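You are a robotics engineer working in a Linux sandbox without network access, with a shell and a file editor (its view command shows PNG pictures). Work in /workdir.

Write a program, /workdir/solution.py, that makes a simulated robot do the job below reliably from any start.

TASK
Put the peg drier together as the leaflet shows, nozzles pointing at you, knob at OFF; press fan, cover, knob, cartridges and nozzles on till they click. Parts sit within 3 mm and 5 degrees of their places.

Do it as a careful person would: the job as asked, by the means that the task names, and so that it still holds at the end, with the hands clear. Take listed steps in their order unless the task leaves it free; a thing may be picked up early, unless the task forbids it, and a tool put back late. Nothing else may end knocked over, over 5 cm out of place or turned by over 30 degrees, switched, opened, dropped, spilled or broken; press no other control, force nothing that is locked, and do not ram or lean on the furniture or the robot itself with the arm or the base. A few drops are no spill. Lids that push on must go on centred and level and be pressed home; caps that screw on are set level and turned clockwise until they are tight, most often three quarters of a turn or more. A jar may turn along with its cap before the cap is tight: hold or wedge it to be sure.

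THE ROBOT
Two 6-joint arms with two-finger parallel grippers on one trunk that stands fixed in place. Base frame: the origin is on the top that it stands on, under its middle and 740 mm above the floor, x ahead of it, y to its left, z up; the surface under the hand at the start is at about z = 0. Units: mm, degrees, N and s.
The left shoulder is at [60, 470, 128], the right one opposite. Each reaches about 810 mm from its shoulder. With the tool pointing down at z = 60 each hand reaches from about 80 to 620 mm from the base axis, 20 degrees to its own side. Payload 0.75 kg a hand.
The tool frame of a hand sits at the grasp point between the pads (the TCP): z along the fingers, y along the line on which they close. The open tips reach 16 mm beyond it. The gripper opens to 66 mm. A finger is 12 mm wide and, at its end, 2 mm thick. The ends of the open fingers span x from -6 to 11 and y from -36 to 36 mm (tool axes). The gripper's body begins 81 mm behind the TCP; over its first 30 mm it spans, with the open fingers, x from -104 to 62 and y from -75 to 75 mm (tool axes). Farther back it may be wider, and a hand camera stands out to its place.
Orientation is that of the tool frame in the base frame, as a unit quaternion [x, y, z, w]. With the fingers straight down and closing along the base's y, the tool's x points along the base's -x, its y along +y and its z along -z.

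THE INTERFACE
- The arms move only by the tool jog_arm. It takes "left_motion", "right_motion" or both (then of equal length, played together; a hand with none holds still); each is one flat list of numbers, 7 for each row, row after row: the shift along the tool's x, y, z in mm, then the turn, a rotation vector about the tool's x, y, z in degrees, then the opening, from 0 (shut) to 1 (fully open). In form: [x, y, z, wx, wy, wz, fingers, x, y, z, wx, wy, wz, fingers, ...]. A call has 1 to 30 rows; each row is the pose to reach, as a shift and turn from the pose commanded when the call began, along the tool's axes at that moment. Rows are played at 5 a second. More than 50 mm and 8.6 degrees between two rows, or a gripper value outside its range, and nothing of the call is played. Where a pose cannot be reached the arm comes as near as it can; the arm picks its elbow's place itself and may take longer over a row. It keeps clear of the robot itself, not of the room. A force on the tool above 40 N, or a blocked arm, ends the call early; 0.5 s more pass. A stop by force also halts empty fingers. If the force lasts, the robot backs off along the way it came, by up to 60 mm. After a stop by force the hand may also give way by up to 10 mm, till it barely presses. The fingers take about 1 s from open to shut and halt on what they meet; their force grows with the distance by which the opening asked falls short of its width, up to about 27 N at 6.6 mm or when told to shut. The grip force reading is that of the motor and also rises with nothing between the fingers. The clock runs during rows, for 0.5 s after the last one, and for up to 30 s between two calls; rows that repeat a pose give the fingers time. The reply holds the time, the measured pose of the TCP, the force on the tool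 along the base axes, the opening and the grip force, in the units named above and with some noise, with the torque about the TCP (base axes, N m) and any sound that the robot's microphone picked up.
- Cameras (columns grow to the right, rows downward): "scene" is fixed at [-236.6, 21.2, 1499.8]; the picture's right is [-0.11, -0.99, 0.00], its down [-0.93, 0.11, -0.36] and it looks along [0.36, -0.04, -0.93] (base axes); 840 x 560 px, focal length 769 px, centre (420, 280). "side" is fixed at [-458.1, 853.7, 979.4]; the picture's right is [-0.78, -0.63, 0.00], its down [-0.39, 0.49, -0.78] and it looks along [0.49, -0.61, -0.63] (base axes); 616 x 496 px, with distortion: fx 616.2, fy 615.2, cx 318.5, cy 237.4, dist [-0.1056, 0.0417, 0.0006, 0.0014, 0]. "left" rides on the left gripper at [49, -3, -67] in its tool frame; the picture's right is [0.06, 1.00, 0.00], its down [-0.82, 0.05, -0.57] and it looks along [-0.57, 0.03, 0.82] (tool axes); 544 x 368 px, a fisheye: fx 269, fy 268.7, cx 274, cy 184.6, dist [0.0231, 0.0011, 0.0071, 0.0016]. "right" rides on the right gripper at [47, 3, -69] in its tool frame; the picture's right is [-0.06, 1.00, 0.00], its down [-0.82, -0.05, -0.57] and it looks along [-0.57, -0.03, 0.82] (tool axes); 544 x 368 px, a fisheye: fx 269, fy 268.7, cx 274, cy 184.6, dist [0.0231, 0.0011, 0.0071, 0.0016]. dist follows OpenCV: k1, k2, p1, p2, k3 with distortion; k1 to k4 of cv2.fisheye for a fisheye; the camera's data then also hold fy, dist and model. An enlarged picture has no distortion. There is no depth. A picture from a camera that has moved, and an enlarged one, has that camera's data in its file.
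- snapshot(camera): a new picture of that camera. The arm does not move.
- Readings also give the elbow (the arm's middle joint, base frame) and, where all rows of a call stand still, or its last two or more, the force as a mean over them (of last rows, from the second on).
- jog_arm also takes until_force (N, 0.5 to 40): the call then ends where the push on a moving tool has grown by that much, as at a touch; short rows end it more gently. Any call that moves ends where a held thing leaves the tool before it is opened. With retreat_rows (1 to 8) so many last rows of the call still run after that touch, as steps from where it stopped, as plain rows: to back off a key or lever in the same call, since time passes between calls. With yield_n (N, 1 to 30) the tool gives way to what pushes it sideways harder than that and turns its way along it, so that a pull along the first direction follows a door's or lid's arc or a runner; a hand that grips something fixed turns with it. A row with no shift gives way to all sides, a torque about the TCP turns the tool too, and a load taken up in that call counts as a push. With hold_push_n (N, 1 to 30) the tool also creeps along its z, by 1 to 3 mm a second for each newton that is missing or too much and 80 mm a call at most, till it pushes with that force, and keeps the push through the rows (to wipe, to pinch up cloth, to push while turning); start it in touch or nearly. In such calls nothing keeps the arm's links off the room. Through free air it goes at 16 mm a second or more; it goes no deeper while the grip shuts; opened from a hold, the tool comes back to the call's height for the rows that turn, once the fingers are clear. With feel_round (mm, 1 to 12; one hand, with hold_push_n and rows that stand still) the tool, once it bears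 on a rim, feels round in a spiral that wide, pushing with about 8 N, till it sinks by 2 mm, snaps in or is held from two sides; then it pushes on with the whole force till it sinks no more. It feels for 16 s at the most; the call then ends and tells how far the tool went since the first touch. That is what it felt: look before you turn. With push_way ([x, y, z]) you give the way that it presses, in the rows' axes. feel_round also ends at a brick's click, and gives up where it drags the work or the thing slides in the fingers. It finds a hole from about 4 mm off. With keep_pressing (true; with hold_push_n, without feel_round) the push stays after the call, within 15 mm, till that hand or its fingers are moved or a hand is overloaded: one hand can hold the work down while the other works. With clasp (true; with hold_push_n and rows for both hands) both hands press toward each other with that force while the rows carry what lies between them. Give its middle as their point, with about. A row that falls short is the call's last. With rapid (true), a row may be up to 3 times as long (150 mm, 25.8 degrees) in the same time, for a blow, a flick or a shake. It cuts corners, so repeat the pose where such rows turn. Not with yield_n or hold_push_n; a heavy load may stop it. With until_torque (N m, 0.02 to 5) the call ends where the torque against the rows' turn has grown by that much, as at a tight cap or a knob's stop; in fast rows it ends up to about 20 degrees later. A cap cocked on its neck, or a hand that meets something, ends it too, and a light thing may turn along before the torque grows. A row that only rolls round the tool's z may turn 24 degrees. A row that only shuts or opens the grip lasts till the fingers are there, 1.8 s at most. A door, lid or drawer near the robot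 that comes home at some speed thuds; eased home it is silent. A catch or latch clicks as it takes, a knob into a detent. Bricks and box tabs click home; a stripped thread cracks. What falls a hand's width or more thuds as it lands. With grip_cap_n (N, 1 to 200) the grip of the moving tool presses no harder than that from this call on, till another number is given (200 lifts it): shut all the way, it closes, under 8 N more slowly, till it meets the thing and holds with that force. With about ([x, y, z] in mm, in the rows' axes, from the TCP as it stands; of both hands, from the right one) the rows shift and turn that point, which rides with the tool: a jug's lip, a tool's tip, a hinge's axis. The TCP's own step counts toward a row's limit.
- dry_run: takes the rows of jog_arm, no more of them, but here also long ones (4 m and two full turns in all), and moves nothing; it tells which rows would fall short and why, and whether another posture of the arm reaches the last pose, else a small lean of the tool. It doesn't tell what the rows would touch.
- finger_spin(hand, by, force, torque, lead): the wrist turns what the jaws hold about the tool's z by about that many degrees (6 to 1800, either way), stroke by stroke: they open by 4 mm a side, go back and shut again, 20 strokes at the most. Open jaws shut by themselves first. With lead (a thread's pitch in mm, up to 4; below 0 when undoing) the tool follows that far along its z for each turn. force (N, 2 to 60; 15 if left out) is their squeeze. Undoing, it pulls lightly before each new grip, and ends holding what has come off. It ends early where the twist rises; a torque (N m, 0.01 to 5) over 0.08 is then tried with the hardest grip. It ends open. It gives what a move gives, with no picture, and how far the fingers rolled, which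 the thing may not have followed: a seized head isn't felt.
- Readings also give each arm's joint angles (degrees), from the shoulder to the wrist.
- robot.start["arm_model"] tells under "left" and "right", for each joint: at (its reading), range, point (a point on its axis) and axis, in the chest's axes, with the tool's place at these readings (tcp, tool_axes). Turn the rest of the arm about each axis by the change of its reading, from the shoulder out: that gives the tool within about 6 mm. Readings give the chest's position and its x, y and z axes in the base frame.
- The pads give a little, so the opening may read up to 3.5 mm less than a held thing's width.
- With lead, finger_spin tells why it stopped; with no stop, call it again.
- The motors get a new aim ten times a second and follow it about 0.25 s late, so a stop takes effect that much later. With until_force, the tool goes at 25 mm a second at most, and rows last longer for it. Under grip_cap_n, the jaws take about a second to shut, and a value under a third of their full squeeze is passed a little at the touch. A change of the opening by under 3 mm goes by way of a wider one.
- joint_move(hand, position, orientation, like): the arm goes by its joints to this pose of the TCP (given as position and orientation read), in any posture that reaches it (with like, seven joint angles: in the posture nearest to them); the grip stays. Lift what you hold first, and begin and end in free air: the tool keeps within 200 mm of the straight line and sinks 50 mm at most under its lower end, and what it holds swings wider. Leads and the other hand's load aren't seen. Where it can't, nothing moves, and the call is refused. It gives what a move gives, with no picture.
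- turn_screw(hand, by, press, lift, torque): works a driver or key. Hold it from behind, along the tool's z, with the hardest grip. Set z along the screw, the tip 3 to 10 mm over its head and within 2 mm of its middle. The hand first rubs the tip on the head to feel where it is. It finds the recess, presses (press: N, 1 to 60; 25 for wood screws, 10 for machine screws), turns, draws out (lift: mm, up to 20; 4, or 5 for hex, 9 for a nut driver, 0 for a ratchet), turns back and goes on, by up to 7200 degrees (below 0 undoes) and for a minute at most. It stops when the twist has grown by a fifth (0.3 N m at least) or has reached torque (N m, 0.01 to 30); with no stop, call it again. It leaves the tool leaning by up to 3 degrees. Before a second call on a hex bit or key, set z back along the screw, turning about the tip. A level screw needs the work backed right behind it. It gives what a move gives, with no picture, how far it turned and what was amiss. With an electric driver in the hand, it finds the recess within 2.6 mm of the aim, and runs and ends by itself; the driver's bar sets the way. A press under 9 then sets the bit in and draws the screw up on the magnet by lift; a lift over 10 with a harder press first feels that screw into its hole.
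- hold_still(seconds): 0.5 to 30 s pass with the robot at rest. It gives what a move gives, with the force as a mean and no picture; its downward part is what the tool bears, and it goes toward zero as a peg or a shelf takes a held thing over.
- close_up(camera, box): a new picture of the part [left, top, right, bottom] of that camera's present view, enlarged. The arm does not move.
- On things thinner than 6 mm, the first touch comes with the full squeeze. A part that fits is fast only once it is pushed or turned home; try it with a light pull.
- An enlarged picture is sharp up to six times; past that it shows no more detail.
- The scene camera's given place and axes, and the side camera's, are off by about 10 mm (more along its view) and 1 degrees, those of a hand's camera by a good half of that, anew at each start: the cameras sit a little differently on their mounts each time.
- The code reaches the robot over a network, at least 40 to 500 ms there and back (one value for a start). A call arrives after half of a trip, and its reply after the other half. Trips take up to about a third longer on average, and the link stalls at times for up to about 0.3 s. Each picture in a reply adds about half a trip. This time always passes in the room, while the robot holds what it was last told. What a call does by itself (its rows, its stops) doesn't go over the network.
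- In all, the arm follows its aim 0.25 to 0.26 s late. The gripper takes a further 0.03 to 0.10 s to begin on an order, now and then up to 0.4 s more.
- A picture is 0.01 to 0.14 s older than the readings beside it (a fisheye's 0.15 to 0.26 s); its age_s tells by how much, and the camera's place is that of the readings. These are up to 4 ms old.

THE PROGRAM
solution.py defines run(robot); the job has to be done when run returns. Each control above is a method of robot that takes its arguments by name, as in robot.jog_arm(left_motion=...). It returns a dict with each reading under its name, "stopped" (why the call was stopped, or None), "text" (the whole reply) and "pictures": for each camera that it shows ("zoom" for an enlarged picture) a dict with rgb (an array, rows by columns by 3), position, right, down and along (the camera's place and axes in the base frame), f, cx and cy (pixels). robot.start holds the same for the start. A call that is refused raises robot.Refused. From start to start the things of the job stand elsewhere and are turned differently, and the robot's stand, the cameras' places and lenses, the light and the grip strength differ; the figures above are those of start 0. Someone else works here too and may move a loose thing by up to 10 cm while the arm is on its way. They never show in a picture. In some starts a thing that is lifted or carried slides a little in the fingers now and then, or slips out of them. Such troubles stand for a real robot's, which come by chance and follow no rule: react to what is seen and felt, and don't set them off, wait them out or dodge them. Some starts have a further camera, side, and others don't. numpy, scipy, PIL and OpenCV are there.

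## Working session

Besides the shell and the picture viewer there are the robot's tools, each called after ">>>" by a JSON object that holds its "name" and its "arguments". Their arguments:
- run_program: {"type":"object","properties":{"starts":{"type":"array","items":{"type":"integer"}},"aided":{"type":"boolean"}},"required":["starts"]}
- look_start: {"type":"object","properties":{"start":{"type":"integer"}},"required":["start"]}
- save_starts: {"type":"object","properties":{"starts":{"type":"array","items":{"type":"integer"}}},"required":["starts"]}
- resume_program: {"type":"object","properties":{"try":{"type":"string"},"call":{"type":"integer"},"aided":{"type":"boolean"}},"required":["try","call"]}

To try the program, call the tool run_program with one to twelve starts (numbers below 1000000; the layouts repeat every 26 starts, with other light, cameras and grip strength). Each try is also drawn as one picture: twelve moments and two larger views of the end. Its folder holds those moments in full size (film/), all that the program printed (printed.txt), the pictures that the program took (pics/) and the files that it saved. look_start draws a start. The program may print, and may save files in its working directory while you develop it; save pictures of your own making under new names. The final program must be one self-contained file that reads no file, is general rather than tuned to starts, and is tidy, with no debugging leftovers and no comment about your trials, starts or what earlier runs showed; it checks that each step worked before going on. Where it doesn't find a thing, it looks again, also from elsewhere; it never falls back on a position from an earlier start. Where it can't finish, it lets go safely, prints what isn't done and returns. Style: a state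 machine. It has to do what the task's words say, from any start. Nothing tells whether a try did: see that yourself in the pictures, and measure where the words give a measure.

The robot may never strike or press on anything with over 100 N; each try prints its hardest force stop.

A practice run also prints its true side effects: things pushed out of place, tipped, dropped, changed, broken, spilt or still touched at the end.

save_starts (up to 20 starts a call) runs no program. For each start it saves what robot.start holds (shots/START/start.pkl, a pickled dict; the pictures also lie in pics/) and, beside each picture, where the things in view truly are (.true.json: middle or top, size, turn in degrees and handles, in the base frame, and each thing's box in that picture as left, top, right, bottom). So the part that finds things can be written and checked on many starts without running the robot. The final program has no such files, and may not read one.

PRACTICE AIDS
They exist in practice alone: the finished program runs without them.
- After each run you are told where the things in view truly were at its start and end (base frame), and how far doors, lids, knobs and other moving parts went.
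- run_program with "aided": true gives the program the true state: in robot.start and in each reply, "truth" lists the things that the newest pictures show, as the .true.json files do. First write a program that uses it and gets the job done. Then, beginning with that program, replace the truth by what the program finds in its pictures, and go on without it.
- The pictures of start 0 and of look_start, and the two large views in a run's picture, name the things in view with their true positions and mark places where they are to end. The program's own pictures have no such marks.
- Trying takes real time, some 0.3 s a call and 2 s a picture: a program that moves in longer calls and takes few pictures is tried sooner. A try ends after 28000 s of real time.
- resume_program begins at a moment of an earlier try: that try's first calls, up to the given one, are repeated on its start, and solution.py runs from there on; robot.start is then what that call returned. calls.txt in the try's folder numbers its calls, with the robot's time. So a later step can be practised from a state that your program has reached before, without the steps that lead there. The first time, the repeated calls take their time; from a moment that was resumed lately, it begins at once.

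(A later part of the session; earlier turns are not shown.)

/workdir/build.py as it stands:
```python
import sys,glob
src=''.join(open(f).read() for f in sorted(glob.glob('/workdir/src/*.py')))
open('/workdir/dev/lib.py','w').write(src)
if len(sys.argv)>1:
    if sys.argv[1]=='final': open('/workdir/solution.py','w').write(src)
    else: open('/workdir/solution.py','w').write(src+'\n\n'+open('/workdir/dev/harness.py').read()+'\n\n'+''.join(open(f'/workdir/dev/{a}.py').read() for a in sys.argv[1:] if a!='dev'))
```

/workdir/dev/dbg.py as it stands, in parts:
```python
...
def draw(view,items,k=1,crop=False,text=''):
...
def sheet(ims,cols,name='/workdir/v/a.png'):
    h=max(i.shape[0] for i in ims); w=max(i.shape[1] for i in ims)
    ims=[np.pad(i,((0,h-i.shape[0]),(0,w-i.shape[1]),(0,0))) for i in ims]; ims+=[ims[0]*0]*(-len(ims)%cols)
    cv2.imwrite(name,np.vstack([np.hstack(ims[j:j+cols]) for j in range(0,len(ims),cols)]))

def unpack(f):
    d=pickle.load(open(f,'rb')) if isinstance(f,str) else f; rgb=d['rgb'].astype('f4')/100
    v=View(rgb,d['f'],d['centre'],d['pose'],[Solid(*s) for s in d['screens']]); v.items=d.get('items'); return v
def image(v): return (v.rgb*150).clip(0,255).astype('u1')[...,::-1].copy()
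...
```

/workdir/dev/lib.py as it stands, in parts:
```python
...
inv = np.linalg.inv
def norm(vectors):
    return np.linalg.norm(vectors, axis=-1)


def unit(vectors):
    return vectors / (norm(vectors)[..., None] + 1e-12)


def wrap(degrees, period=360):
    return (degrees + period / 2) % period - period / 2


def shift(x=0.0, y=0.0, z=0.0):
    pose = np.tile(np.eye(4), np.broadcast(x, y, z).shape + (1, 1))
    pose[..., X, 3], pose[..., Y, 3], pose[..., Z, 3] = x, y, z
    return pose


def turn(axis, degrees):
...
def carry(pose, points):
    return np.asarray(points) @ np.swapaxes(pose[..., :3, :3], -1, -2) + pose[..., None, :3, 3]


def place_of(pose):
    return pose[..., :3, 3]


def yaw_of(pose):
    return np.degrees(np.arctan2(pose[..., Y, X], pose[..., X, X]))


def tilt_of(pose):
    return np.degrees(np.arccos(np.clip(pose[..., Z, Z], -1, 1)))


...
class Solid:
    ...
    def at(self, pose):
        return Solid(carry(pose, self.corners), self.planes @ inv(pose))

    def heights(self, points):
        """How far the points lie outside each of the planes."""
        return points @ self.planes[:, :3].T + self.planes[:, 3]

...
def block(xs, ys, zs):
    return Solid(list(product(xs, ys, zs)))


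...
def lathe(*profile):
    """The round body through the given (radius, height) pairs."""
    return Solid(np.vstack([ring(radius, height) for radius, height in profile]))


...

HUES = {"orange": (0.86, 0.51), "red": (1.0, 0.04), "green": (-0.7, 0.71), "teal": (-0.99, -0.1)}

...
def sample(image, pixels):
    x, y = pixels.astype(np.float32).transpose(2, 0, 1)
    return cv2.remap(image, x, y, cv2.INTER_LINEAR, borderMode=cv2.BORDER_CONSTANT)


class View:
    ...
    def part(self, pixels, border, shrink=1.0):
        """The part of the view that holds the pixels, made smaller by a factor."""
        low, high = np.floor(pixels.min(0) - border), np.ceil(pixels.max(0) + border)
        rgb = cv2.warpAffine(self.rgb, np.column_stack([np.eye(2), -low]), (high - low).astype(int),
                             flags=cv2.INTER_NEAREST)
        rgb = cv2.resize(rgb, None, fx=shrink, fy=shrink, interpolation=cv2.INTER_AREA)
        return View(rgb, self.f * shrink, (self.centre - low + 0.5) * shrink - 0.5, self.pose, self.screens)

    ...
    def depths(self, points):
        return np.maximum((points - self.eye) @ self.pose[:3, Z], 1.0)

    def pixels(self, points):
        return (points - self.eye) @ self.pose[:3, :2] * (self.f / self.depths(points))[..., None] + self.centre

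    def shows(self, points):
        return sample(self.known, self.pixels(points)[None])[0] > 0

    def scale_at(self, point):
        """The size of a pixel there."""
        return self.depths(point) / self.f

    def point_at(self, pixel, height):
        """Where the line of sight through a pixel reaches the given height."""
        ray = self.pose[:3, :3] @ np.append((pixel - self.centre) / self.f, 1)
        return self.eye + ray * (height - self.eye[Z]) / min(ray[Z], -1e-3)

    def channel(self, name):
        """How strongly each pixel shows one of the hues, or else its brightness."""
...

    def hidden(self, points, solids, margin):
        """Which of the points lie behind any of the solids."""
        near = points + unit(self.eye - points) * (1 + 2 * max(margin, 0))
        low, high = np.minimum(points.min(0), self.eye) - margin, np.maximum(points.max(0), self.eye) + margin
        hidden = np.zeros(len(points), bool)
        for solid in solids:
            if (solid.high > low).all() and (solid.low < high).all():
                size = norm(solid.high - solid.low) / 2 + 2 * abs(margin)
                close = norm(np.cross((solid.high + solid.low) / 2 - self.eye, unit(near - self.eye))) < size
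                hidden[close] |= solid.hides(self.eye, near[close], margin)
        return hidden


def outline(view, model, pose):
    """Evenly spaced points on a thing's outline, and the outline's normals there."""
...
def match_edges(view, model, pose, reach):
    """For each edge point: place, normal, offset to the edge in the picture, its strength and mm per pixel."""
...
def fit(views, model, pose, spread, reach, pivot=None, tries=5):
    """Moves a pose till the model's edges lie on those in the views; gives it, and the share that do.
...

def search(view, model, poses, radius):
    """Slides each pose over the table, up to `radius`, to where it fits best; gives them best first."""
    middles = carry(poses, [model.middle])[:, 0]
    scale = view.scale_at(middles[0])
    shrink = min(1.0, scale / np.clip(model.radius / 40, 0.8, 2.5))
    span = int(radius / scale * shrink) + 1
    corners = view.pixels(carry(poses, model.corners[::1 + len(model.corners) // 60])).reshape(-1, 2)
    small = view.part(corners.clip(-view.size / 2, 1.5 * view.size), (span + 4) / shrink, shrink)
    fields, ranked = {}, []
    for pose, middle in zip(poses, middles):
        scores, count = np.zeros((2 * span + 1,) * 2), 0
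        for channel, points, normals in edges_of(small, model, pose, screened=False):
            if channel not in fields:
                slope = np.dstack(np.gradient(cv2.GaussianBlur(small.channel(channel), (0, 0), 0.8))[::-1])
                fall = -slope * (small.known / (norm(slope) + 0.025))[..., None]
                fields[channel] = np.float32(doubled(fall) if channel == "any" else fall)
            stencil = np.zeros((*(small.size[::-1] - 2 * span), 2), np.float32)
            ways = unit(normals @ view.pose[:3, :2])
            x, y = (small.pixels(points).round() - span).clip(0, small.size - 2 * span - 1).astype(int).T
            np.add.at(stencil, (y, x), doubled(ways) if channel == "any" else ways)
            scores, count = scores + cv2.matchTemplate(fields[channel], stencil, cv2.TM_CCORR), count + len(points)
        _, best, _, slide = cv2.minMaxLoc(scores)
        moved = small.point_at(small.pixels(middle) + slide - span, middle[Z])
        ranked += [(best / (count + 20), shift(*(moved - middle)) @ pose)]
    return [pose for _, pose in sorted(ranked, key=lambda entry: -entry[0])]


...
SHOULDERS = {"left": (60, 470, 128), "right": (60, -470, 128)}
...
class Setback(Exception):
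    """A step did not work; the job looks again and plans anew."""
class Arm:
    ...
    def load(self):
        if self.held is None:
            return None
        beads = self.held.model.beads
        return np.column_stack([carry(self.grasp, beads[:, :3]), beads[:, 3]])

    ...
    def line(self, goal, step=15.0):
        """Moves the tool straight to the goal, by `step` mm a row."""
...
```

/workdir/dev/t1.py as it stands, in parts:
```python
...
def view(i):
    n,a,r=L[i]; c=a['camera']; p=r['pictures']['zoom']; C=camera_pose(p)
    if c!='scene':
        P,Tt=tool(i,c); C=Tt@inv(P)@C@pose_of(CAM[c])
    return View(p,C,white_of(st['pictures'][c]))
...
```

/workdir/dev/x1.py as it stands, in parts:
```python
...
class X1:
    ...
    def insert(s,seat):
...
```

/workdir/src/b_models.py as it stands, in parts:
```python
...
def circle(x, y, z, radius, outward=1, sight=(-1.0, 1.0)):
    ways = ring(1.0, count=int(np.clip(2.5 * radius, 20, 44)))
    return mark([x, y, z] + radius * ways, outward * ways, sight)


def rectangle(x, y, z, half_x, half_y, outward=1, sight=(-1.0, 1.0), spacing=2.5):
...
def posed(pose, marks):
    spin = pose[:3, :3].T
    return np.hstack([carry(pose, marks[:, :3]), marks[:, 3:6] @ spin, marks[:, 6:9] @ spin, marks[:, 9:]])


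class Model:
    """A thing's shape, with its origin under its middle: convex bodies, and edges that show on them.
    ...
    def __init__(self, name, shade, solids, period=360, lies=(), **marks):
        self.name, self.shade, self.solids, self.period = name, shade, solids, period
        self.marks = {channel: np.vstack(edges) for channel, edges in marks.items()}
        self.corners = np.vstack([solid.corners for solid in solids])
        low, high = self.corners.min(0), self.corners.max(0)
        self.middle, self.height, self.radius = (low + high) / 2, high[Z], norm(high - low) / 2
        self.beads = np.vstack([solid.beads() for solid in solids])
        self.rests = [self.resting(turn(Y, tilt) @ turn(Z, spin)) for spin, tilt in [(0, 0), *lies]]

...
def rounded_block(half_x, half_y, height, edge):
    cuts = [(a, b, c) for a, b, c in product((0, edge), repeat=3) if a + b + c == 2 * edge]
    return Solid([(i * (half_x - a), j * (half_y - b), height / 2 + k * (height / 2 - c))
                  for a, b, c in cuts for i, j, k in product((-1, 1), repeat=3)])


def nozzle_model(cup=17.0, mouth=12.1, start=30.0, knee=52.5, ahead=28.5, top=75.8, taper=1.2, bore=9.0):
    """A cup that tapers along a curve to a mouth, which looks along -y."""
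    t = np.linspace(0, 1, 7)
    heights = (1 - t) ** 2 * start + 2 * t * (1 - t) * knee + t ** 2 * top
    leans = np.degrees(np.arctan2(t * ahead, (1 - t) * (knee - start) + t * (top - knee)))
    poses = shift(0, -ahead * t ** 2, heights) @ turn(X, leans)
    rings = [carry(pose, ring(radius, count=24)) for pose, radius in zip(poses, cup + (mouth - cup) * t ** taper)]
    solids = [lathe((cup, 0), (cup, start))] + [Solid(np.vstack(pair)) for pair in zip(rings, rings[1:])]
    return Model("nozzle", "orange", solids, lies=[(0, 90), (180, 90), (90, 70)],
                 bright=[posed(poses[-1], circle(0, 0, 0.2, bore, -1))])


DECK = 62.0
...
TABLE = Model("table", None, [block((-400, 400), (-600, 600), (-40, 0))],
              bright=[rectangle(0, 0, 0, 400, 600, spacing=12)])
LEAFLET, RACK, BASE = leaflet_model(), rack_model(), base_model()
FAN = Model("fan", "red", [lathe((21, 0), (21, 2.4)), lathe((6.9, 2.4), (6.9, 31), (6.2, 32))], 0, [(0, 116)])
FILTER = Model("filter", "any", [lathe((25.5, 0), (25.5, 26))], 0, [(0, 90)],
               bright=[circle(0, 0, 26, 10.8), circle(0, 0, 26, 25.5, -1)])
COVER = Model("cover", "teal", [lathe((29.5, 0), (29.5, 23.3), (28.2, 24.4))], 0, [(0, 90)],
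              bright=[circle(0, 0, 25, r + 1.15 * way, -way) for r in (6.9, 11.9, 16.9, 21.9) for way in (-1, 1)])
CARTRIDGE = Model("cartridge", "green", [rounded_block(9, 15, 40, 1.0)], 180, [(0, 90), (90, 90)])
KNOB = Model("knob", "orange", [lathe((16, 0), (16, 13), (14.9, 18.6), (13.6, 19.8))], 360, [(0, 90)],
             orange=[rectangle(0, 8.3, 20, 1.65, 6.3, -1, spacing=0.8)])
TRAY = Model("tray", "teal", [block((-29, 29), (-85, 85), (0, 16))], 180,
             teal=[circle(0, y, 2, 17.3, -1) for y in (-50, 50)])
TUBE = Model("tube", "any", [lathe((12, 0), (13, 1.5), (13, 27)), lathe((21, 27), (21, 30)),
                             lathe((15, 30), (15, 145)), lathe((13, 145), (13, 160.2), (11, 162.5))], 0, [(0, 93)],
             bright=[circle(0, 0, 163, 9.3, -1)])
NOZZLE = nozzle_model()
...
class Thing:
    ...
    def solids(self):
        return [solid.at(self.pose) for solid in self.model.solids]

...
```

```bash
cd /workdir && export OMP_NUM_THREADS=1 && sed -i 's/lies=\[(0, 90), (180, 90), (90, 70)\]/lies=[(11, 90), (169, 90), (270, 105)]/' src/b_models.py && python - <<'E'
s=open('/workdir/src/c_vision.py').read()
s=s.replace('''"teal": (-0.99, -0.1)}''','''"teal": (-0.99, -0.1),
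        "wood": (0.61, 0.79)}''')
s=s.replace('''    def hidden(self, points, solids, margin):''','''    def silhouette(self, solids, border=0):
        """The pixels that the solids cover, and those within a border."""
        cover = np.zeros(self.size[::-1], np.uint8)
        for solid in solids:
            if self.depths(solid.corners).min() > 1:
                hull = cv2.convexHull(np.int32(self.pixels(solid.corners).clip(-1e5, 1e5) * 16))
                cv2.fillConvexPoly(cover, hull, 1, shift=4)
        return cv2.dilate(cover, np.ones((2 * int(border) + 1,) * 2)) > 0

    def hidden(self, points, solids, margin):''')
s=s.replace('''def search(view, model, poses, radius):
    """Slides each pose over the table, up to `radius`, to where it fits best; gives them best first."""''','''def search(view, model, poses, radius, blanks=()):
    """Slides each pose over the table, up to `radius`, to where it fits best; gives them best first.

    Edges that lie on any of the solids in `blanks` do not count.
    """''')
s=s.replace('''    fields, ranked = {}, []
    for pose, middle in zip''','''    counted, fields, ranked = small.known & ~small.silhouette(blanks, 2), {}, []
    for pose, middle in zip''')
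s=s.replace("(small.known / (norm(slope) + 0.025))","(counted / (norm(slope) + 0.025))")
open('/workdir/src/c_vision.py','w').write(s)
E
git --version 2>/dev/null; mv src/f_calibration.py src/g_calibration.py; mv src/e_plan.py src/f_plan.py
cat > src/e_survey.py <<'E'


# ---------------------------------------------------------------- finding things

KIT = {FAN: 1, FILTER: 1, COVER: 1, CARTRIDGE: 2, KNOB: 1, TRAY: 2, TUBE: 4, NOZZLE: 4}
TRUNK = [lathe((30, 0), (30, 620)), lathe((58, 0), (58, 30)), block((-200, 60), (-105, 105), (590, 760))]
FEET = [solid.at(shift(x, y)) for x, y, _ in SHOULDERS.values()
        for solid in (lathe((110, 0), (110, 22)), lathe((85, 0), (85, 175)), block((-200, 0), (-50, 50), (0, 75)))]


def find_fixture(view, model, poses, radius, spread):
    """A large thing that stands somewhere round the given poses."""
    guesses = search(view, model, poses, radius)[:4]
    pose, agreement = max((fit([view], model, guess, spread, 6, tries=3) for guess in guesses), key=lambda r: r[1])
    if agreement < 0.35:
        raise Setback(f"the {model.name} was not found")
    return Thing(model, pose)


def visible_share(view, thing):
    points = outline(view, thing.model, thing.pose)[0]
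    return np.mean(view.shows(points) & ~view.hidden(points, view.screens, 1.5)) if len(points) else 0.0


def clues(view, shade):
    """The pixels that may belong to a part which shows in this shade."""
    if shade in HUES:
        return view.channel(shade) > 0.17
    slope = norm(np.dstack(np.gradient(view.channel("bright"))))
    return cv2.morphologyEx(np.uint8(slope > 0.03), cv2.MORPH_CLOSE, np.ones((9, 9))) & view.known > 0


def play_of(thing):
    """How far a resting part may be off a guess, along and about upright axes."""
    if tilt_of(thing.pose) > 20:
        return [8, 8, 2, 5, 5, 10]
    return [8, 8, 1.5, 0.4, 0.4, 10 if thing.model.period else 0.1]


class World:
    """What stands where."""

    def __init__(self, view):
        flat = [10, 10, 1, 0.2, 0.2, 2]
        self.table = find_fixture(view, TABLE, shift(320, -25) @ turn(Z, np.arange(-2, 3.0)), 150, flat)
        self.base = find_fixture(view, BASE, shift(320, 0, DECK) @ turn(Z, np.arange(0, 360, 3.0)), 300,
                                 [10, 10, 20, 0.3, 0.3, 3])
        self.leaflet = find_fixture(view, LEAFLET, shift(520, 0) @ turn(Z, np.arange(-110, -69, 2.0)), 150, flat)
        self.rack = find_fixture(view, RACK, shift(400, -300) @ turn(Z, np.arange(0, 360, 5.0)), 300, flat)
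        self.loose, self.seated = [], []

    def fixtures(self):
        return [self.table, self.leaflet, self.rack, self.base]

    def floor_at(self, place):
        """The height of what a part would stand on there."""
        tops = [solid for solid in self.rack.solids()[:2] + self.base.solids()[:1]
                if solid.heights(np.append(place[:2], solid.high[Z] - 3)).max() < 0]
        return max([solid.high[Z] for solid in tops], default=0.0)

    def onto_floor(self, view, model, pose):
        """The pose slid along the line of sight till the part rests on what is under it."""
        middle = carry(pose, [model.middle])[0]
        rise = middle[Z] - carry(pose, model.corners)[:, Z].min()
        for floor in (DECK, 33, 8, 0):
            place = view.point_at(view.pixels(middle), floor + rise)
            if floor == 0 or abs(self.floor_at(carry(shift(*(place - middle)) @ pose, [model.foot])[0]) - floor) < 3:
                return shift(*(place - middle)) @ pose

    def explain(self, view, model, pixel, mask, blanks):
        """The best way in which a part of this kind could lie at the pixel, and how good that is."""
        best = (0.0, None)
        for index, rest in enumerate(model.rests):
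            period = 360 if index and model is not CARTRIDGE else model.period
            turns = np.arange(0, period + 1e-6, np.clip(500 / model.radius, 6, 15))
            place = view.point_at(pixel, carry(rest, [model.middle])[0, Z])
            guesses = search(view, model, shift(*place[:2]) @ turn(Z, turns) @ rest, model.radius + 8, blanks)
            for guess in guesses[:3]:
                thing = Thing(model, self.onto_floor(view, model, guess))
                corners = view.pixels(carry(thing.pose, model.corners))
                near = view.part(corners, 30)
                thing.pose, agreement = fit([near], model, thing.pose, play_of(thing), 3, tries=2)
                merit = agreement * np.sqrt(visible_share(near, thing))
                cover = near.silhouette(thing.solids())
                if model.shade in HUES:
                    merit *= min(1.0, clues(near, model.shade)[cover].sum() / (0.6 * cover.sum() + 1))
                best = max(best, (merit * (0.9 if index else 1), thing), key=lambda entry: entry[0])
        return best

    def find_parts(self, view, wanted):
        """Looks for so many more parts of each kind, and adds them to the loose ones."""
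        room = view.silhouette([block((-400, 400), (-600, 600), (0, 60)).at(self.table.pose)])
        scale = view.scale_at(view.point_at(view.size / 2, 0))
        arms, size = view.screens, int(16 / scale) | 1
        for shade in ("teal", "green", "red", "orange", "any"):
            backdrop = self.leaflet.solids() + TRUNK + FEET + arms
            if shade == "any":
                backdrop += self.base.solids() + self.rack.solids()
            known = [solid for thing in self.loose + self.seated for solid in thing.solids()]
            mask = clues(view, shade) & room & ~view.silhouette(backdrop + known, 5 / scale)
            for _ in range(20):
                models = [model for model in KIT if model.shade == shade and wanted[model] > 0]
                _, density, _, pixel = cv2.minMaxLoc(cv2.blur(np.float32(mask), (size, size)))
                if density < 0.3 or not models:
                    break
                view.screens = arms + known
                merit, thing = max((self.explain(view, model, np.array(pixel), mask, known) for model in models),
                                   key=lambda entry: entry[0])
                DEBUG.append((shade, pixel, density, merit, thing))
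                if merit > 0.45:
                    self.loose.append(thing)
                    wanted[thing.model] -= 1
                    known += thing.solids()
                    mask &= ~view.silhouette(thing.solids(), 6 / scale)
                if merit <= 0.45 or not view.silhouette(thing.solids(), 6 / scale)[pixel[::-1]]:
                    mask &= cv2.circle(np.ones(mask.shape, np.uint8), pixel, int((25 if merit <= 0.45 else 4) / scale), 0, -1) > 0
        view.screens = arms
DEBUG=[]
E
python - <<'E'
s=open('/workdir/src/b_models.py').read()
s=s.replace("        self.beads = np.vstack","        self.foot = np.zeros(3)\n        self.beads = np.vstack")
open('/workdir/src/b_models.py','w').write(s)
E
cat > dev/t7.py <<'E'
import sys; sys.path.insert(0,'/workdir/dev')
from dbg import *
import lib,time
NAMES={'air filter':FILTER,'drip tray':TRAY,'riser tube':TUBE,'fan wheel':FAN,'filter cover':COVER,'timer knob':KNOB,'scent cartridge':CARTRIDGE,'air nozzle':NOZZLE}
for n in map(int,sys.argv[1:]):
    t0=time.time(); lib.DEBUG.clear()
    v=unpack(f'/workdir/runs/016_start{n}/fits/016_scene1.pkl'); c=pickle.load(open(f'/workdir/runs/016_start{n}/cal.pkl','rb'))
    w=World(v); tb=[t for t in c['truth'] if 'base' in t['name']][0]; T=shift(*tb['centre'][:2],DECK)@turn(Z,tb['yaw'])
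    v.pose=T@inv(w.base.pose)@v.pose; w=World(v); t1=time.time()
    print(n,*[f"{t.model.name} {place_of(t.pose).round(0)} {yaw_of(t.pose):.1f} a{fit([v],t.model,t.pose,[.01]*6,1,tries=1)[1]:.2f};" for t in w.fixtures()])
    wanted=dict(KIT); w.find_parts(v,wanted); print('   time',round(t1-t0,1),round(time.time()-t1,1),'missing',{m.name:k for m,k in wanted.items() if k})
    o=[]
    for shade,px,d,merit,t in lib.DEBUG:
        tr=[e for e in c['truth'] if NAMES.get(e['name']) is t.model] if t else []
        e=min(tr,key=lambda e:norm(t.middle-e['centre'])) if tr else None
        o.append(f"{t.model.name[:3]}{'*' if tilt_of(t.pose)>20 else ''} {merit:.2f} e{norm(t.middle-e['centre']):.0f}"+(f"/{wrap(yaw_of(t.pose)-e['yaw'],t.model.period):.0f}" if t.model.period else '') if e else f'{shade}-')
    print('   ',', '.join(o))
    im=draw(v,[(t.model,t.pose) for t in w.fixtures()+w.loose],text=str(n))
    for shade,px,d,merit,t in lib.DEBUG:
        if merit<=.45: cv2.circle(im,px,10,(255,0,255),3)
    cv2.imwrite(f'/workdir/v/s{n}.png',im)
E
python build.py && (python dev/t7.py 2 5 35 10 11 14 > /tmp/a.txt 2>&1 & python dev/t7.py 16 17 18 23 24 25 > /tmp/b.txt 2>&1; wait; cat /tmp/a.txt /tmp/b.txt)
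```

```text
2 table [345. -44.  -2.] 0.3 a0.70; leaflet [544. -63.   3.] -90.6 a0.52; rack [ 422. -363.   -1.] -89.8 a0.71; base [402. -58.  62.] -96.9 a0.98;
   time 6.0 7.8 missing {'fan': 1, 'cover': 1, 'cartridge': 1, 'tray': 1}
    tra 0.98 e3/0, car* 0.90 e4/-63, fan 0.27 e404, noz 0.75 e3/-4, noz 0.87 e3/3, noz 0.83 e3/1, noz 0.88 e201/-124, kno 0.87 e2/-5, tub 0.71 e4, tub 0.74 e4, fil 0.82 e3, tub 0.69 e3, tub* 0.81 e2
Traceback (most recent call last):
  File "/workdir/dev/t7.py", line 9, in <module>
    v.pose=T@inv(w.base.pose)@v.pose; w=World(v); t1=time.time()
                                        ~~~~~^^^
  File "/workdir/dev/lib.py", line 933, in __init__
    self.leaflet = find_fixture(view, LEAFLET, shift(520, 0) @ turn(Z, np.arange(-110, -69, 2.0)), 150, flat)
                   ~~~~~~~~~~~~^^^^^^^^^^^^^^^^^^^^^^^^^^^^^^^^^^^^^^^^^^^^^^^^^^^^^^^^^^^^^^^^^^^^^^^^^^^^^^
  File "/workdir/dev/lib.py", line 901, in find_fixture
    raise Setback(f"the {model.name} was not found")
lib.Setback: the leaflet was not found
16 table [345. -44.  -1.] -0.4 a0.68; leaflet [532. -72.  -1.] -89.8 a0.55; rack [ 418. -365.   -1.] -90.4 a0.62; base [395.  -8.  62.] -88.0 a0.95;
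   time 6.2 9.2 missing {'fan': 1, 'tray': 1}
    tra 0.91 e6/-0, cov 0.98 e5, car 1.00 e4/-2, car 1.00 e4/-1, noz 0.82 e87/-176, noz 0.68 e2/-12, noz 0.75 e2/1, noz 0.73 e1/0, kno 0.91 e1/5, tub 0.51 e13, tub 0.42 e3, tub 0.95 e4, tub 0.84 e2, fil 0.84 e3, tub* 0.42 e135, tub 0.82 e2
17 table [345. -45.  -2.] -0.1 a0.75; leaflet [527. -18.   5.] -89.2 a0.58; rack [ 411. -365.   -0.] -85.8 a0.68; base [329. -16.  62.] 4.0 a1.00;
   time 5.3 11.1 missing {'cartridge': 1, 'knob': 1}
    tra 1.00 e3/0, tra 1.00 e2/-0, cov 0.91 e2, car 0.96 e1/-1, fan 1.00 e3, noz 0.82 e1/1, noz 0.86 e56/171, noz 0.81 e1/1, noz* 0.70 e2/20, kno* 0.29 e153/158, kno* 0.03 e192/158, kno* 0.03 e204/155, tub 0.88 e3, tub 0.78 e2, tub 0.72 e1, tub 0.78 e1, fil* 0.38 e569, fil* 0.27 e913, fil* 0.30 e577, fil* 0.31 e592, fil* 0.18 e384, fil* 0.20 e351, fil* 0.18 e379, fil* 0.19 e337, fil* 0.17 e424, fil 0.92 e2
18 table [345. -45.  -2.] -0.1 a0.79; leaflet [536.  11.   4.] -89.4 a0.57; rack [ 422. -365.    0.] -90.0 a0.66; base [390.  31.  62.] 102.9 a0.95;
   time 5.8 8.6 missing {}
    tra 0.92 e2/-0, cov 0.94 e2, tra 1.00 e1/-0, car 1.00 e5/-0, car 0.96 e2/-0, fan 0.93 e2, noz 0.85 e4/-1, noz* 0.67 e193/123, noz 0.82 e3/1, noz* 0.71 e2/9, kno 0.79 e3/-6, tub 0.66 e3, tub 0.75 e4, fil 0.91 e1, tub* 0.48 e33, tub 0.79 e3
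23 table [346. -44.  -3.] 0.5 a0.67; leaflet [546. -13.  -1.] -91.8 a0.58; rack [ 385. -369.   -1.] -89.4 a0.70; base [359. -48.  62.] -89.9 a1.00;
   time 5.1 16.3 missing {'fan': 1, 'cover': 1, 'tube': 1}
    tra 0.76 e1/1, tra 1.00 e4/0, car 1.00 e4/0, car 0.97 e2/0, fan 0.25 e507, fan* 0.26 e509, noz 0.88 e3/4, noz 0.82 e3/3, noz 0.82 e56/-17, noz* 0.70 e2/4, kno 0.79 e3/5, tub 0.73 e3, tub 0.73 e2, fil* 0.58 e963, tub 0.82 e4, tub* 0.23 e160, tub* 0.31 e715, tub* 0.34 e288, tub* 0.32 e1027, tub* 0.27 e325, tub* 0.37 e131, tub* 0.28 e922, tub* 0.32 e1027, tub* 0.32 e1028, tub* 0.32 e1027, tub* 0.30 e915, tub* 0.27 e939, tub* 0.26 e944, tub* 0.26 e954, tub* 0.27 e955, tub* 0.26 e918
Traceback (most recent call last):
  File "/workdir/dev/t7.py", line 9, in <module>
    v.pose=T@inv(w.base.pose)@v.pose; w=World(v); t1=time.time()
                                        ~~~~~^^^
  File "/workdir/dev/lib.py", line 930, in __init__
    self.table = find_fixture(view, TABLE, shift(320, -25) @ turn(Z, np.arange(-2, 3.0)), 150, flat)
                 ~~~~~~~~~~~~^^^^^^^^^^^^^^^^^^^^^^^^^^^^^^^^^^^^^^^^^^^^^^^^^^^^^^^^^^^^^^^^^^^^^^^
  File "/workdir/dev/lib.py", line 901, in find_fixture
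    raise Setback(f"the {model.name} was not found")
lib.Setback: the table was not found
```

```bash
cd /workdir && export OMP_NUM_THREADS=1 && python - <<'E'
import sys; sys.path.insert(0,'dev')
from dbg import *
ims=[cv2.resize(cv2.imread(f'v/s{n}.png'),None,fx=.42,fy=.42,interpolation=cv2.INTER_AREA) for n in (2,17,23)]
ims.append(cv2.resize(image(unpack('runs/016_start24/fits/016_scene1.pkl')),None,fx=.42,fy=.42,interpolation=cv2.INTER_AREA))
sheet(ims,2)
E
```

```text
(no output)
```

View /workdir/v/a.png

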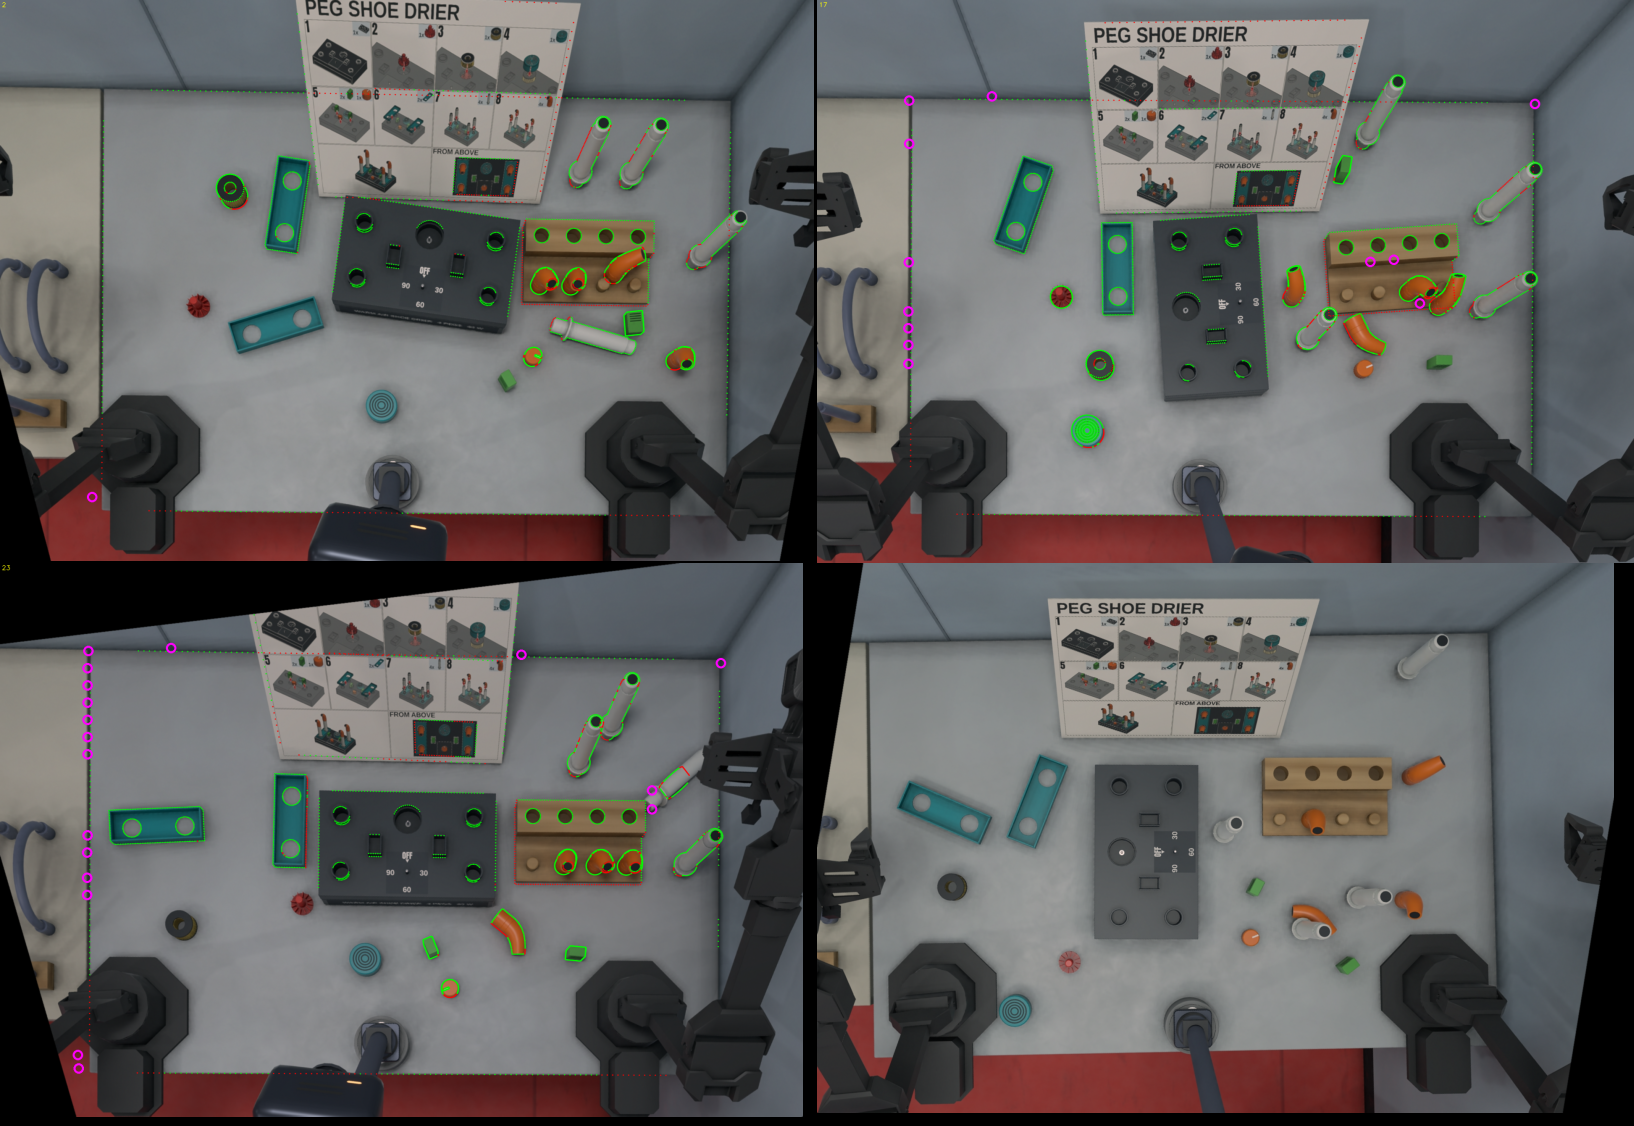

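```bash
cd /workdir && export OMP_NUM_THREADS=1 && ls runs/016_start*/fits/*_{cartridge,nozzle}.pkl | tr '\n' ' ' | sed 's/runs\/016_start//g; s/fits\///g; s/.pkl//g' && python - <<'E'
import sys,glob; sys.path.insert(0,'dev')
from dbg import *
ims=[]
for f in sorted(glob.glob('runs/016_start*/fits/*_cartridge.pkl'))[:12]:
    v=unpack(f); P=v.items[0][1]; g=search(v,CARTRIDGE,P[None],20)[0]; P,a=fit([v],CARTRIDGE,g,[8,8,2,.5,.5,8],3)
    for sg in (1,-1):
        if (v.eye-place_of(P))@P[:3,X]*sg>80:
            g=np.mgrid[:500,:360]/10; pts=carry(P,np.dstack([0*g[0]+9*sg,(g[1]-18)*sg,45-g[0]])); im=(sample(v.rgb,v.pixels(pts))*220).clip(0,255).astype('u1')[...,::-1].copy()
            for z in range(0,41,5): cv2.line(im,(0,450-z*10),(15,450-z*10),(0,0,255))
            for y in range(-15,16,5): cv2.line(im,(180+y*10,485),(180+y*10,500),(0,0,255))
            ims.append(cv2.resize(im,None,fx=.7,fy=.7,interpolation=cv2.INTER_AREA))
sheet(ims[:6],6); print(len(ims))
E
```

```text
10/021_nozzle 10/022_nozzle 10/023_nozzle 10/024_nozzle 10/025_cartridge 10/026_cartridge 11/021_nozzle 11/022_nozzle 11/023_nozzle 11/024_nozzle 11/025_cartridge 11/026_cartridge 2/021_nozzle 2/022_nozzle 2/023_nozzle 2/024_nozzle 2/025_cartridge 2/026_cartridge 23/021_nozzle 23/022_nozzle 23/023_nozzle 23/024_nozzle 23/025_cartridge 23/026_cartridge 35/021_nozzle 35/022_nozzle 35/023_nozzle 35/024_nozzle 35/025_cartridge 35/026_cartridge 5/021_nozzle 5/022_nozzle 5/023_nozzle 5/024_nozzle 5/025_cartridge 5/026_cartridge 8
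```

View /workdir/v/a.png

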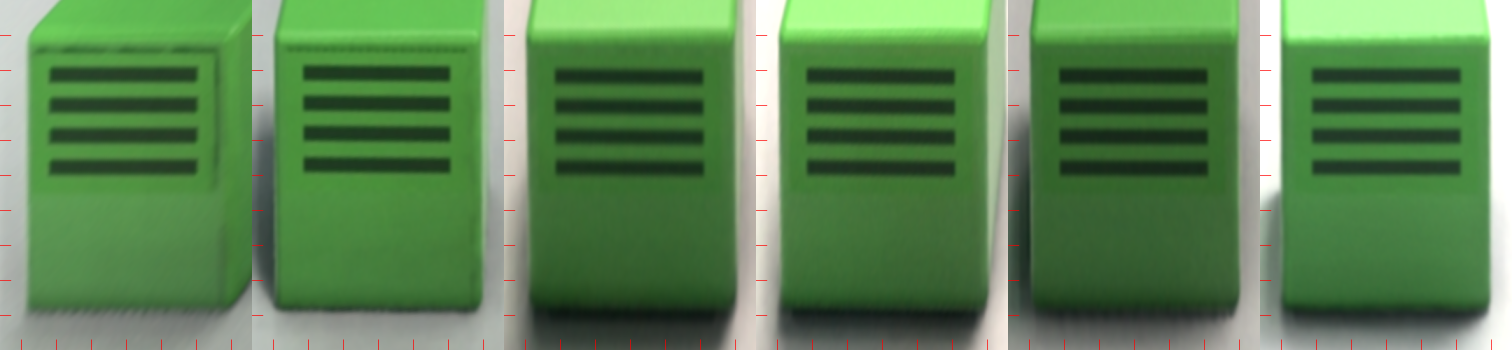

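```bash
cd /workdir && export OMP_NUM_THREADS=1 && python - <<'E'
s=open('/workdir/src/b_models.py').read()
s=s.replace('''CARTRIDGE = Model("cartridge", "green", [rounded_block(9, 15, 40, 1.0)], 180, [(0, 90), (90, 90)])''',
'''CARTRIDGE = Model("cartridge", "green", [rounded_block(9, 15, 40, 1.0)], 180, [(0, 90), (90, 90)],
                  bright=[posed(turn(Z, side) @ turn(X, 90), rectangle(0, z, 9, 10.5, 1.05, -1))
                          for side in (90, 270) for z in (21.3, 25.7, 30.0, 34.4)])''')
s=s.replace("        self.foot = np.zeros(3)\n","")
open('/workdir/src/b_models.py','w').write(s)
E
python build.py && cat > dev/t8.py <<'E'
import sys,glob; sys.path.insert(0,'/workdir/dev')
from dbg import *
S=[]
for f in sorted(glob.glob('/workdir/runs/016_start*/fits/*_nozzle.pkl')):
    v=unpack(f); P0=v.items[0][1]; g=search(v,NOZZLE,P0[None],20)[0]; P,a=fit([v],NOZZLE,g,[8,8,2,.5,.5,8],3)
    c=pickle.load(open(f.split('/fits')[0]+'/cal.pkl','rb')); tb=[t for t in c['truth'] if 'base' in t['name']][0]
    S.append([v,P,P0,wrap(yaw_of(c['base'])-tb['yaw']),a,f.split('start')[1][:12]])
def report(m):
    for e in S:
        P,a=fit([e[0]],m,e[1],[8,8,2,.5,.5,8],2); b=unit(e[0].eye-place_of(P))@P[:3,:3]
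        print(e[5],'a %.2f'%a,'yaw err %.1f'%wrap(yaw_of(P)-yaw_of(e[2])-e[3]),'z %.1f'%(P[2,3]-e[2][2,3]),b.round(1),end=' | ')
    print()
def cost(m,upd=False):
    c=0
    for e in S:
        if e[4]<.5: continue
        P,s=fit([e[0]],m,e[1],[8,8,2,.3,.3,8],1.5,tries=1); M=match_edges(e[0],m,P,1.5); r=M[:,6]; w=M[:,7]
        c+=(w*r**2/(r**2+.3**2)).sum()/w.sum()
        if upd: e[1]=P
    return c
report(NOZZLE)
sheet([draw(e[0],[(NOZZLE,e[1])],crop=400) for e in S[:12]],4)
E
python dev/t8.py
```

```text
10/fits/021_ a 0.85 yaw err -0.1 z 1.3 [0.4 0.5 0.8] | 10/fits/022_ a 0.79 yaw err -1.4 z 3.8 [-0.4 -0.5  0.8] | 10/fits/023_ a 0.83 yaw err 1.0 z -0.3 [ 0.1 -0.7  0.8] | 10/fits/024_ a 0.91 yaw err 5.6 z 5.6 [ 0.4 -0.3  0.9] | 11/fits/021_ a 0.75 yaw err -1.5 z 2.0 [-0.6  0.1  0.8] | 11/fits/022_ a 0.74 yaw err -0.1 z 6.4 [ 0.3 -0.5  0.8] | 11/fits/023_ a 0.74 yaw err 4.4 z 2.0 [0.6 0.3 0.8] | 11/fits/024_ a 0.63 yaw err 7.8 z 4.6 [ 0.6 -0.3  0.8] | 2/fits/021_n a 0.85 yaw err -0.4 z 3.5 [-0.6  0.1  0.8] | 2/fits/022_n a 0.71 yaw err 0.1 z 4.9 [ 0.3 -0.5  0.8] | 2/fits/023_n a 0.72 yaw err 2.3 z 1.6 [0.6 0.3 0.8] | 2/fits/024_n a 0.59 yaw err 9.8 z 4.5 [ 0.6 -0.2  0.8] | 23/fits/021_ a 0.90 yaw err 0.4 z 2.6 [-0.6 -0.2  0.8] | 23/fits/022_ a 0.79 yaw err 0.1 z 1.0 [ 0.5 -0.3  0.8] | 23/fits/023_ a 0.83 yaw err 2.4 z 1.5 [0.4 0.5 0.8] | 23/fits/024_ a 0.96 yaw err 1.0 z 1.3 [-0.1  0.4  0.9] | 35/fits/021_ a 0.85 yaw err 1.2 z 2.4 [-0.6  0.1  0.8] | 35/fits/022_ a 0.69 yaw err 0.7 z 4.2 [ 0.4 -0.5  0.8] | 35/fits/023_ a 0.74 yaw err 1.5 z 2.2 [0.5 0.4 0.8] | 35/fits/024_ a 0.53 yaw err 2.9 z 2.7 [ 0.6 -0.1  0.8] | 5/fits/021_n a 0.81 yaw err -0.7 z 1.7 [-0.6 -0.2  0.8] | 5/fits/022_n a 0.79 yaw err -0.6 z 0.5 [ 0.5 -0.3  0.8] | 5/fits/023_n a 0.81 yaw err 1.9 z 0.6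 [0.3 0.5 0.8] | 5/fits/024_n a 0.96 yaw err -0.3 z 2.2 [0.5 0.1 0.9] | 
```

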